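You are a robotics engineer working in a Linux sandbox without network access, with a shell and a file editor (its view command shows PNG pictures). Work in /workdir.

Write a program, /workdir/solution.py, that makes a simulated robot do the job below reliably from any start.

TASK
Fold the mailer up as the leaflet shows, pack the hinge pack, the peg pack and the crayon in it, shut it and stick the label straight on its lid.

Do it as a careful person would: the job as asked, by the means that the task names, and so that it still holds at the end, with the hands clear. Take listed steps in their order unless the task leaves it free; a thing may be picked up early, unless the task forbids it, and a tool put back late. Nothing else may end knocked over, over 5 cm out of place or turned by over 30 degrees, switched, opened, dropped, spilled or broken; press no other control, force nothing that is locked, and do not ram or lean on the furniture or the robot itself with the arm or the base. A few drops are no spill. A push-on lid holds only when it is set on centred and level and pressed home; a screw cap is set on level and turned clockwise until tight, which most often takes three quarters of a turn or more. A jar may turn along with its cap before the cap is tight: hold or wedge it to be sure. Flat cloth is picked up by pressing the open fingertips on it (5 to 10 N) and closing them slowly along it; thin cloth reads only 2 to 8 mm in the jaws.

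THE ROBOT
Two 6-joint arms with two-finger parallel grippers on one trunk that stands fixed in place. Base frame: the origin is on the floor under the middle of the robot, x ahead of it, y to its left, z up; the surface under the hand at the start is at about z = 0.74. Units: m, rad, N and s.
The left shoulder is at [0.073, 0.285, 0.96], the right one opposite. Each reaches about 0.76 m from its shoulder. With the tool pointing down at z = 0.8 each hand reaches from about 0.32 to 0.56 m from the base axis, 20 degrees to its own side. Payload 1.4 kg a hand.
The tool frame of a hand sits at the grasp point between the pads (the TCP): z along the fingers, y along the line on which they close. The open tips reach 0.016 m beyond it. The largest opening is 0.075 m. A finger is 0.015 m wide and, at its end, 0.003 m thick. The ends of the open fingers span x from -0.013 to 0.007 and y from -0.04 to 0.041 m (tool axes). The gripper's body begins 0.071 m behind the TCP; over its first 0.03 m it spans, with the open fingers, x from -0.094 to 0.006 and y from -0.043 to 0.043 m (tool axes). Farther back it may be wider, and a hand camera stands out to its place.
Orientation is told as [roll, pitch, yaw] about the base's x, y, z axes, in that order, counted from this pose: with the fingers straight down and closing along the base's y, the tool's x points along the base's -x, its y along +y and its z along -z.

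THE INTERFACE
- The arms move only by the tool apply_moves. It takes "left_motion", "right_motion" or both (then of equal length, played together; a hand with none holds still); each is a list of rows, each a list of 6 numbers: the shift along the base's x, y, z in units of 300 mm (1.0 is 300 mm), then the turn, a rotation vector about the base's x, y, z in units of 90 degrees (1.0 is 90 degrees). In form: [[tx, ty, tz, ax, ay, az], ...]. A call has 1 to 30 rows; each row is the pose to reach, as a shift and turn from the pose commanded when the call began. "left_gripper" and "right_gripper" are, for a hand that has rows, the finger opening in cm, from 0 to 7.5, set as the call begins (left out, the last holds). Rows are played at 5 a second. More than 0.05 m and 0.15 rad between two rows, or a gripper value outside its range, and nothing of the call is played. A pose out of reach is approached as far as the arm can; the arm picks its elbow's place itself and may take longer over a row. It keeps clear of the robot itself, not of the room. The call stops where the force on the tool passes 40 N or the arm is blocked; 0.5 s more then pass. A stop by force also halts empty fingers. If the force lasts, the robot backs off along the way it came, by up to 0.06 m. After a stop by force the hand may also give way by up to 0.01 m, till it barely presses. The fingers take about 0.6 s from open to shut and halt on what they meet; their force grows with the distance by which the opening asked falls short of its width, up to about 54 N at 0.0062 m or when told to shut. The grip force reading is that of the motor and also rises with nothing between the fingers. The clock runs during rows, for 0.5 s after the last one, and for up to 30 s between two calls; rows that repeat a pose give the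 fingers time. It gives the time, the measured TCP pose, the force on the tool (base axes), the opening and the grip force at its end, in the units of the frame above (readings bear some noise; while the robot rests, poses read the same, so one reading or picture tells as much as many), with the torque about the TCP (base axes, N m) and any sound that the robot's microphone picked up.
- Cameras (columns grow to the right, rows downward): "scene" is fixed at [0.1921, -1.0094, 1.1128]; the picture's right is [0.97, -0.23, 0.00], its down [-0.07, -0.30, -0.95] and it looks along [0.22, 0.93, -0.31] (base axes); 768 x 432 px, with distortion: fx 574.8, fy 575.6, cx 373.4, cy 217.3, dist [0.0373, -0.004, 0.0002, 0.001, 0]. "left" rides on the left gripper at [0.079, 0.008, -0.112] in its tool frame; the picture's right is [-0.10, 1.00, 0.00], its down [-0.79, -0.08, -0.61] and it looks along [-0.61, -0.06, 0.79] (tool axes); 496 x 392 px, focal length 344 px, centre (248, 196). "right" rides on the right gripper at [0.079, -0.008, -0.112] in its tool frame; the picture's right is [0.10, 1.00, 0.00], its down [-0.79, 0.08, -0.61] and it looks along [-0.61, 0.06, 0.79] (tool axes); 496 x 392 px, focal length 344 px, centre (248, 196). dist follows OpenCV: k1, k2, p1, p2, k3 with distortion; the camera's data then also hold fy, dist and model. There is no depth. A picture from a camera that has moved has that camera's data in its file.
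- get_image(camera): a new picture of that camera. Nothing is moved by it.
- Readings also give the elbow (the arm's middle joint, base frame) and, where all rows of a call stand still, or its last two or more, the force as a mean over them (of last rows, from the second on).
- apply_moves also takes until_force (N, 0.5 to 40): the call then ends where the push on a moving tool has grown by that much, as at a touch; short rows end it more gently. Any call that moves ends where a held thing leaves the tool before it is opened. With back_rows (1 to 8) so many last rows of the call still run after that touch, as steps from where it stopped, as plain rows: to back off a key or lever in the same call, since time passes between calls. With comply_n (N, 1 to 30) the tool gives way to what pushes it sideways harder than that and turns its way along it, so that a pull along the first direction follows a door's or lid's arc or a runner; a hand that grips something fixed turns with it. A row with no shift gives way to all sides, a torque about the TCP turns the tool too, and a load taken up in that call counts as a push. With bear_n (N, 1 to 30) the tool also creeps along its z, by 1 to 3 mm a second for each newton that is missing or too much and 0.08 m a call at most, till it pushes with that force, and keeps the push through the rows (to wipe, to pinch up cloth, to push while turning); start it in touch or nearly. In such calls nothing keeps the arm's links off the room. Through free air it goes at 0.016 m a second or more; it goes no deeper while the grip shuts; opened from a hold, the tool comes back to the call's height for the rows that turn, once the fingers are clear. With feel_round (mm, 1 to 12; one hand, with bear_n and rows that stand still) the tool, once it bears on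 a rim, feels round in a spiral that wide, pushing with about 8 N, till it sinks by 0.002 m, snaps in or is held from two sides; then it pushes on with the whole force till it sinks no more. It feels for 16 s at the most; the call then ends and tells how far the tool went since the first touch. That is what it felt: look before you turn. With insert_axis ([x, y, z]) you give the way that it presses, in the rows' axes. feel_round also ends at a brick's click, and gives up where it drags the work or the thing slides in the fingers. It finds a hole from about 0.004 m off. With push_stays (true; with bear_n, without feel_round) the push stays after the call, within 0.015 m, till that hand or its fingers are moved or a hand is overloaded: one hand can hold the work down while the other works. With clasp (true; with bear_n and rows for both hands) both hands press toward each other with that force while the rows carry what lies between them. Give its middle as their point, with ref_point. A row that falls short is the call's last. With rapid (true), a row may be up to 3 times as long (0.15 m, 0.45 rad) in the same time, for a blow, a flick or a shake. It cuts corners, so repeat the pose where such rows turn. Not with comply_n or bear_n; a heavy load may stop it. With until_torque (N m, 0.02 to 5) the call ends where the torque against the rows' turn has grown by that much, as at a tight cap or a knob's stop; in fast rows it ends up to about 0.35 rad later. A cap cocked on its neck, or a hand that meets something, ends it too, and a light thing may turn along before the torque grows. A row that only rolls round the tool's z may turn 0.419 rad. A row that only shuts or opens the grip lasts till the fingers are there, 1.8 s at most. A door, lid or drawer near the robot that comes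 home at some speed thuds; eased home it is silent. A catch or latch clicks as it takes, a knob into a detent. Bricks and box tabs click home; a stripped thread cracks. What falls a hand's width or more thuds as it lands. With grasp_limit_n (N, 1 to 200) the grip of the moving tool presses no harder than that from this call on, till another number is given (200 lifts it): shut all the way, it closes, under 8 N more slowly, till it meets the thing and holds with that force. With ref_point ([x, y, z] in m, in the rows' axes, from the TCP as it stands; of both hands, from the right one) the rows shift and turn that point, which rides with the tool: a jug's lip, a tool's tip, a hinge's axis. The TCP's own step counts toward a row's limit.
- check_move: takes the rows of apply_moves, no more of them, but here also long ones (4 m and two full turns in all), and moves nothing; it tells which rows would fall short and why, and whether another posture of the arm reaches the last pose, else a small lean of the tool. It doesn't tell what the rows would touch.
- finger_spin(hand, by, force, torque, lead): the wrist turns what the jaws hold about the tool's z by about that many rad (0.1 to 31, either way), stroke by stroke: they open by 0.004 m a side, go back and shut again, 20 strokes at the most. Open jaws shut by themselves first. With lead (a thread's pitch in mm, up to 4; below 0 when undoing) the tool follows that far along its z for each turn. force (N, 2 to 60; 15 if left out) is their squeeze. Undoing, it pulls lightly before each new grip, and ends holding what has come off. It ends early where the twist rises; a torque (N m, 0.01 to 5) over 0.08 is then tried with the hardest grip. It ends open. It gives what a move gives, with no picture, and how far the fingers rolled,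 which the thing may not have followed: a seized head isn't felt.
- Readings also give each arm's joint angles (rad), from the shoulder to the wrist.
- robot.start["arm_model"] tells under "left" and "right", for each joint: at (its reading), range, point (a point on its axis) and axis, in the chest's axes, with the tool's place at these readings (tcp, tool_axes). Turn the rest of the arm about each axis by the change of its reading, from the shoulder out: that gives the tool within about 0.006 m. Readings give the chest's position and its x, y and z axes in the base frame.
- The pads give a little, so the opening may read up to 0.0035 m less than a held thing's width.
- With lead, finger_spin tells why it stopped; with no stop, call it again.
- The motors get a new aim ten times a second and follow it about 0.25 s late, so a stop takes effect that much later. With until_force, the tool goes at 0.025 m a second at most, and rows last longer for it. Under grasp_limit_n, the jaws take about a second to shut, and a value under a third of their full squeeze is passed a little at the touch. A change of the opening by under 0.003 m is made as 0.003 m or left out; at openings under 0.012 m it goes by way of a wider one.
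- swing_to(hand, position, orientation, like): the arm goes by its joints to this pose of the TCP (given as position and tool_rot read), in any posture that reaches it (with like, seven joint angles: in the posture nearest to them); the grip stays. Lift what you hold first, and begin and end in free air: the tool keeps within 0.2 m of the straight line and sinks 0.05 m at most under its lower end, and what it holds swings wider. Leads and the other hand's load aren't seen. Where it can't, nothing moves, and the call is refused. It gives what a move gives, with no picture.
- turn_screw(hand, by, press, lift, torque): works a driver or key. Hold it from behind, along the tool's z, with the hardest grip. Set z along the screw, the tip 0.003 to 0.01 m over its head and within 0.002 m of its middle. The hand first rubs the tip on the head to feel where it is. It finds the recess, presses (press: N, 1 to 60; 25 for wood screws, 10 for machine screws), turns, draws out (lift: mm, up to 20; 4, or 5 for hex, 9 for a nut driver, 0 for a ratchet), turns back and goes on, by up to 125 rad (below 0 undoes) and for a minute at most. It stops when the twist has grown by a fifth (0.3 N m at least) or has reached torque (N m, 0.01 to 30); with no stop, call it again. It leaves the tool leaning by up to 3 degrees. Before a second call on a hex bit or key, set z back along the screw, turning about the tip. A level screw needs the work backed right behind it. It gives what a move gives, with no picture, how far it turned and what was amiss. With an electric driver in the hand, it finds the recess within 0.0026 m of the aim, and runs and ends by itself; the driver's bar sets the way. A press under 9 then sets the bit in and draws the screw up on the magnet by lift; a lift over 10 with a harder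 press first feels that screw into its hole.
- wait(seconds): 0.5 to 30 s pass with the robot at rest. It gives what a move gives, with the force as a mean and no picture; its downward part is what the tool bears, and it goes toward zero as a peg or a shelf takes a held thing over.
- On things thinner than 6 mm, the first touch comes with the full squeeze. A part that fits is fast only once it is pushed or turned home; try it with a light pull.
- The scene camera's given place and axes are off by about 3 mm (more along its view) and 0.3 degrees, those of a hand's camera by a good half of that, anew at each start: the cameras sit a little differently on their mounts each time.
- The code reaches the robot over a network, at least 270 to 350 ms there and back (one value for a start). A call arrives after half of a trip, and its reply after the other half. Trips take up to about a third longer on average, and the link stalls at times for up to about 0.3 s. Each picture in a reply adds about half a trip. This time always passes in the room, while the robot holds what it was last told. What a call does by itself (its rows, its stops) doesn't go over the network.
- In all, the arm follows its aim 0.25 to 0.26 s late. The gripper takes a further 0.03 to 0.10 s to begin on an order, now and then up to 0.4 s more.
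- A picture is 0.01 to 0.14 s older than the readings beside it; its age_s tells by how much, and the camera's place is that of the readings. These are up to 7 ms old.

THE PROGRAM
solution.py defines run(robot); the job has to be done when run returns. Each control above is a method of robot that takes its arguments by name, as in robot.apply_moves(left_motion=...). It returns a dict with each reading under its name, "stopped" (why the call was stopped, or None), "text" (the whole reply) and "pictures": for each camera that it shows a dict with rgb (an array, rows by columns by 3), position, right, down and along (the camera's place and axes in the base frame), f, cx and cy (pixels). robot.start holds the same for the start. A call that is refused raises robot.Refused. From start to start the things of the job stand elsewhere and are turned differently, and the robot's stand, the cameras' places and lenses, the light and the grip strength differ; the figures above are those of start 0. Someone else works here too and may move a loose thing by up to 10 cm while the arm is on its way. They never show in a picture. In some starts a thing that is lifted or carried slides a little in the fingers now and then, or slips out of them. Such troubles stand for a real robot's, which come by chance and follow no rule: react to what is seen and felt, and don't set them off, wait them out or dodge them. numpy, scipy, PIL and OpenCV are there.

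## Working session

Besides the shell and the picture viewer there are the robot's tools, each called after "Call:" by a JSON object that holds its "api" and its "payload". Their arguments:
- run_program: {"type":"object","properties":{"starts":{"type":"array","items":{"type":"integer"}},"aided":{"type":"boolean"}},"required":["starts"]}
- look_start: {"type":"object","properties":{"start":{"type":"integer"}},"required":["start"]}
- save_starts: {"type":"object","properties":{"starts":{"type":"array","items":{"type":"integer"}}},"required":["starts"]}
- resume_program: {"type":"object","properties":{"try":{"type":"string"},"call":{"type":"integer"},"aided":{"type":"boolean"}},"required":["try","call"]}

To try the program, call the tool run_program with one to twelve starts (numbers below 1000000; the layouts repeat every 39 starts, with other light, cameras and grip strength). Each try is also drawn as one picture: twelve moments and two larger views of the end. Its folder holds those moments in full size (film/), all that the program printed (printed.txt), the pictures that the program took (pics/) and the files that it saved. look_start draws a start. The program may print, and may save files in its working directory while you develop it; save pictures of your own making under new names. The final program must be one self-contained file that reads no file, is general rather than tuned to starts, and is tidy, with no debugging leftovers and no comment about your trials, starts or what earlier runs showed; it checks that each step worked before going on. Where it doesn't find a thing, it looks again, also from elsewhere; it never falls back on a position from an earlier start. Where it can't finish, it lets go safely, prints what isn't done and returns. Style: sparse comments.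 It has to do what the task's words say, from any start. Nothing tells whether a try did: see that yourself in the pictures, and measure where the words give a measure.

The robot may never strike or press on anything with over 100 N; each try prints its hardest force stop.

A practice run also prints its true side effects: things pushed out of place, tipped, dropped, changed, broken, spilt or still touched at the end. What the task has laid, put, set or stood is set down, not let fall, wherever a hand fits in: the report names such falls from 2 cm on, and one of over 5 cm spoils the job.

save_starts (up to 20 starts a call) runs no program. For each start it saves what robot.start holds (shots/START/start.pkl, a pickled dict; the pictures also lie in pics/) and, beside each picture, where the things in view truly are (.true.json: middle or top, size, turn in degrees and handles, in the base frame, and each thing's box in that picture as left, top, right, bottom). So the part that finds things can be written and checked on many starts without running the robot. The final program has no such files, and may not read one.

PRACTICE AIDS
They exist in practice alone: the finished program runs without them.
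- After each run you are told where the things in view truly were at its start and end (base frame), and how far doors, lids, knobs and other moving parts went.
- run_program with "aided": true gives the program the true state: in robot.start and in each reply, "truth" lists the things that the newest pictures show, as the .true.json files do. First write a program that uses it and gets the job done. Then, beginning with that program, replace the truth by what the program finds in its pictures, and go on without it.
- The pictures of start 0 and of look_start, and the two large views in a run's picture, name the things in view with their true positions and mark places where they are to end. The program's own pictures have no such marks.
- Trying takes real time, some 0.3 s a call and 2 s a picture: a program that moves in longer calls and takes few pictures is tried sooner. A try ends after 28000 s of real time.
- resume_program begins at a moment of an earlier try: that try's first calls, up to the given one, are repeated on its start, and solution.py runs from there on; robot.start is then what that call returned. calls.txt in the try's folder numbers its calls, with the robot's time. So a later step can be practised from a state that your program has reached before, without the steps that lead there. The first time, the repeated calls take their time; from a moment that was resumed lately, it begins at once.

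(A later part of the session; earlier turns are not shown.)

View /workdir/v/inbox.png

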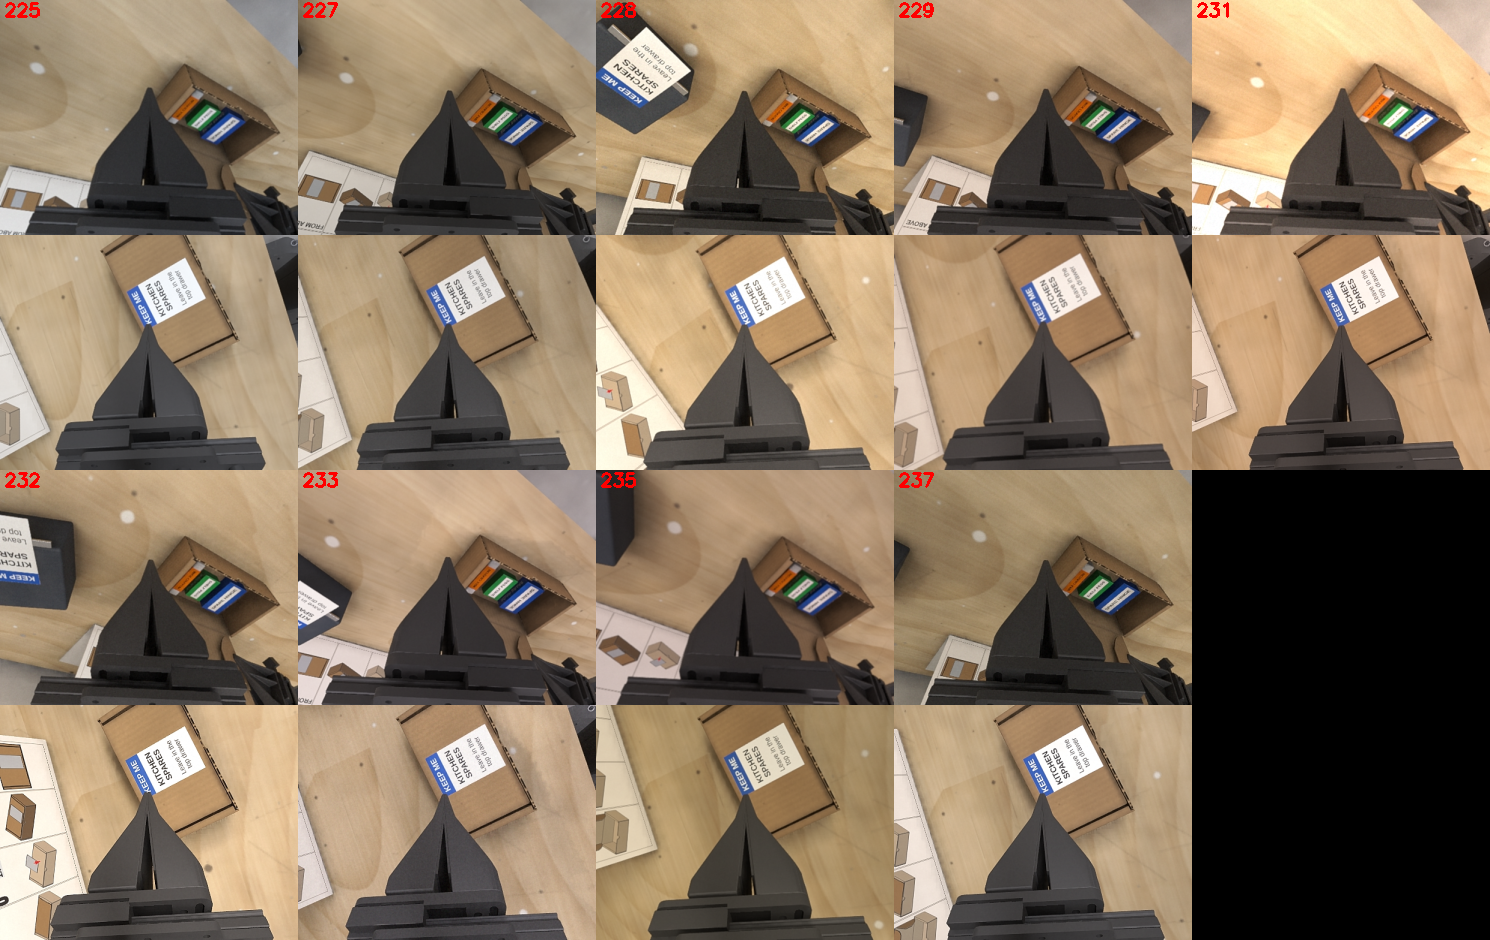

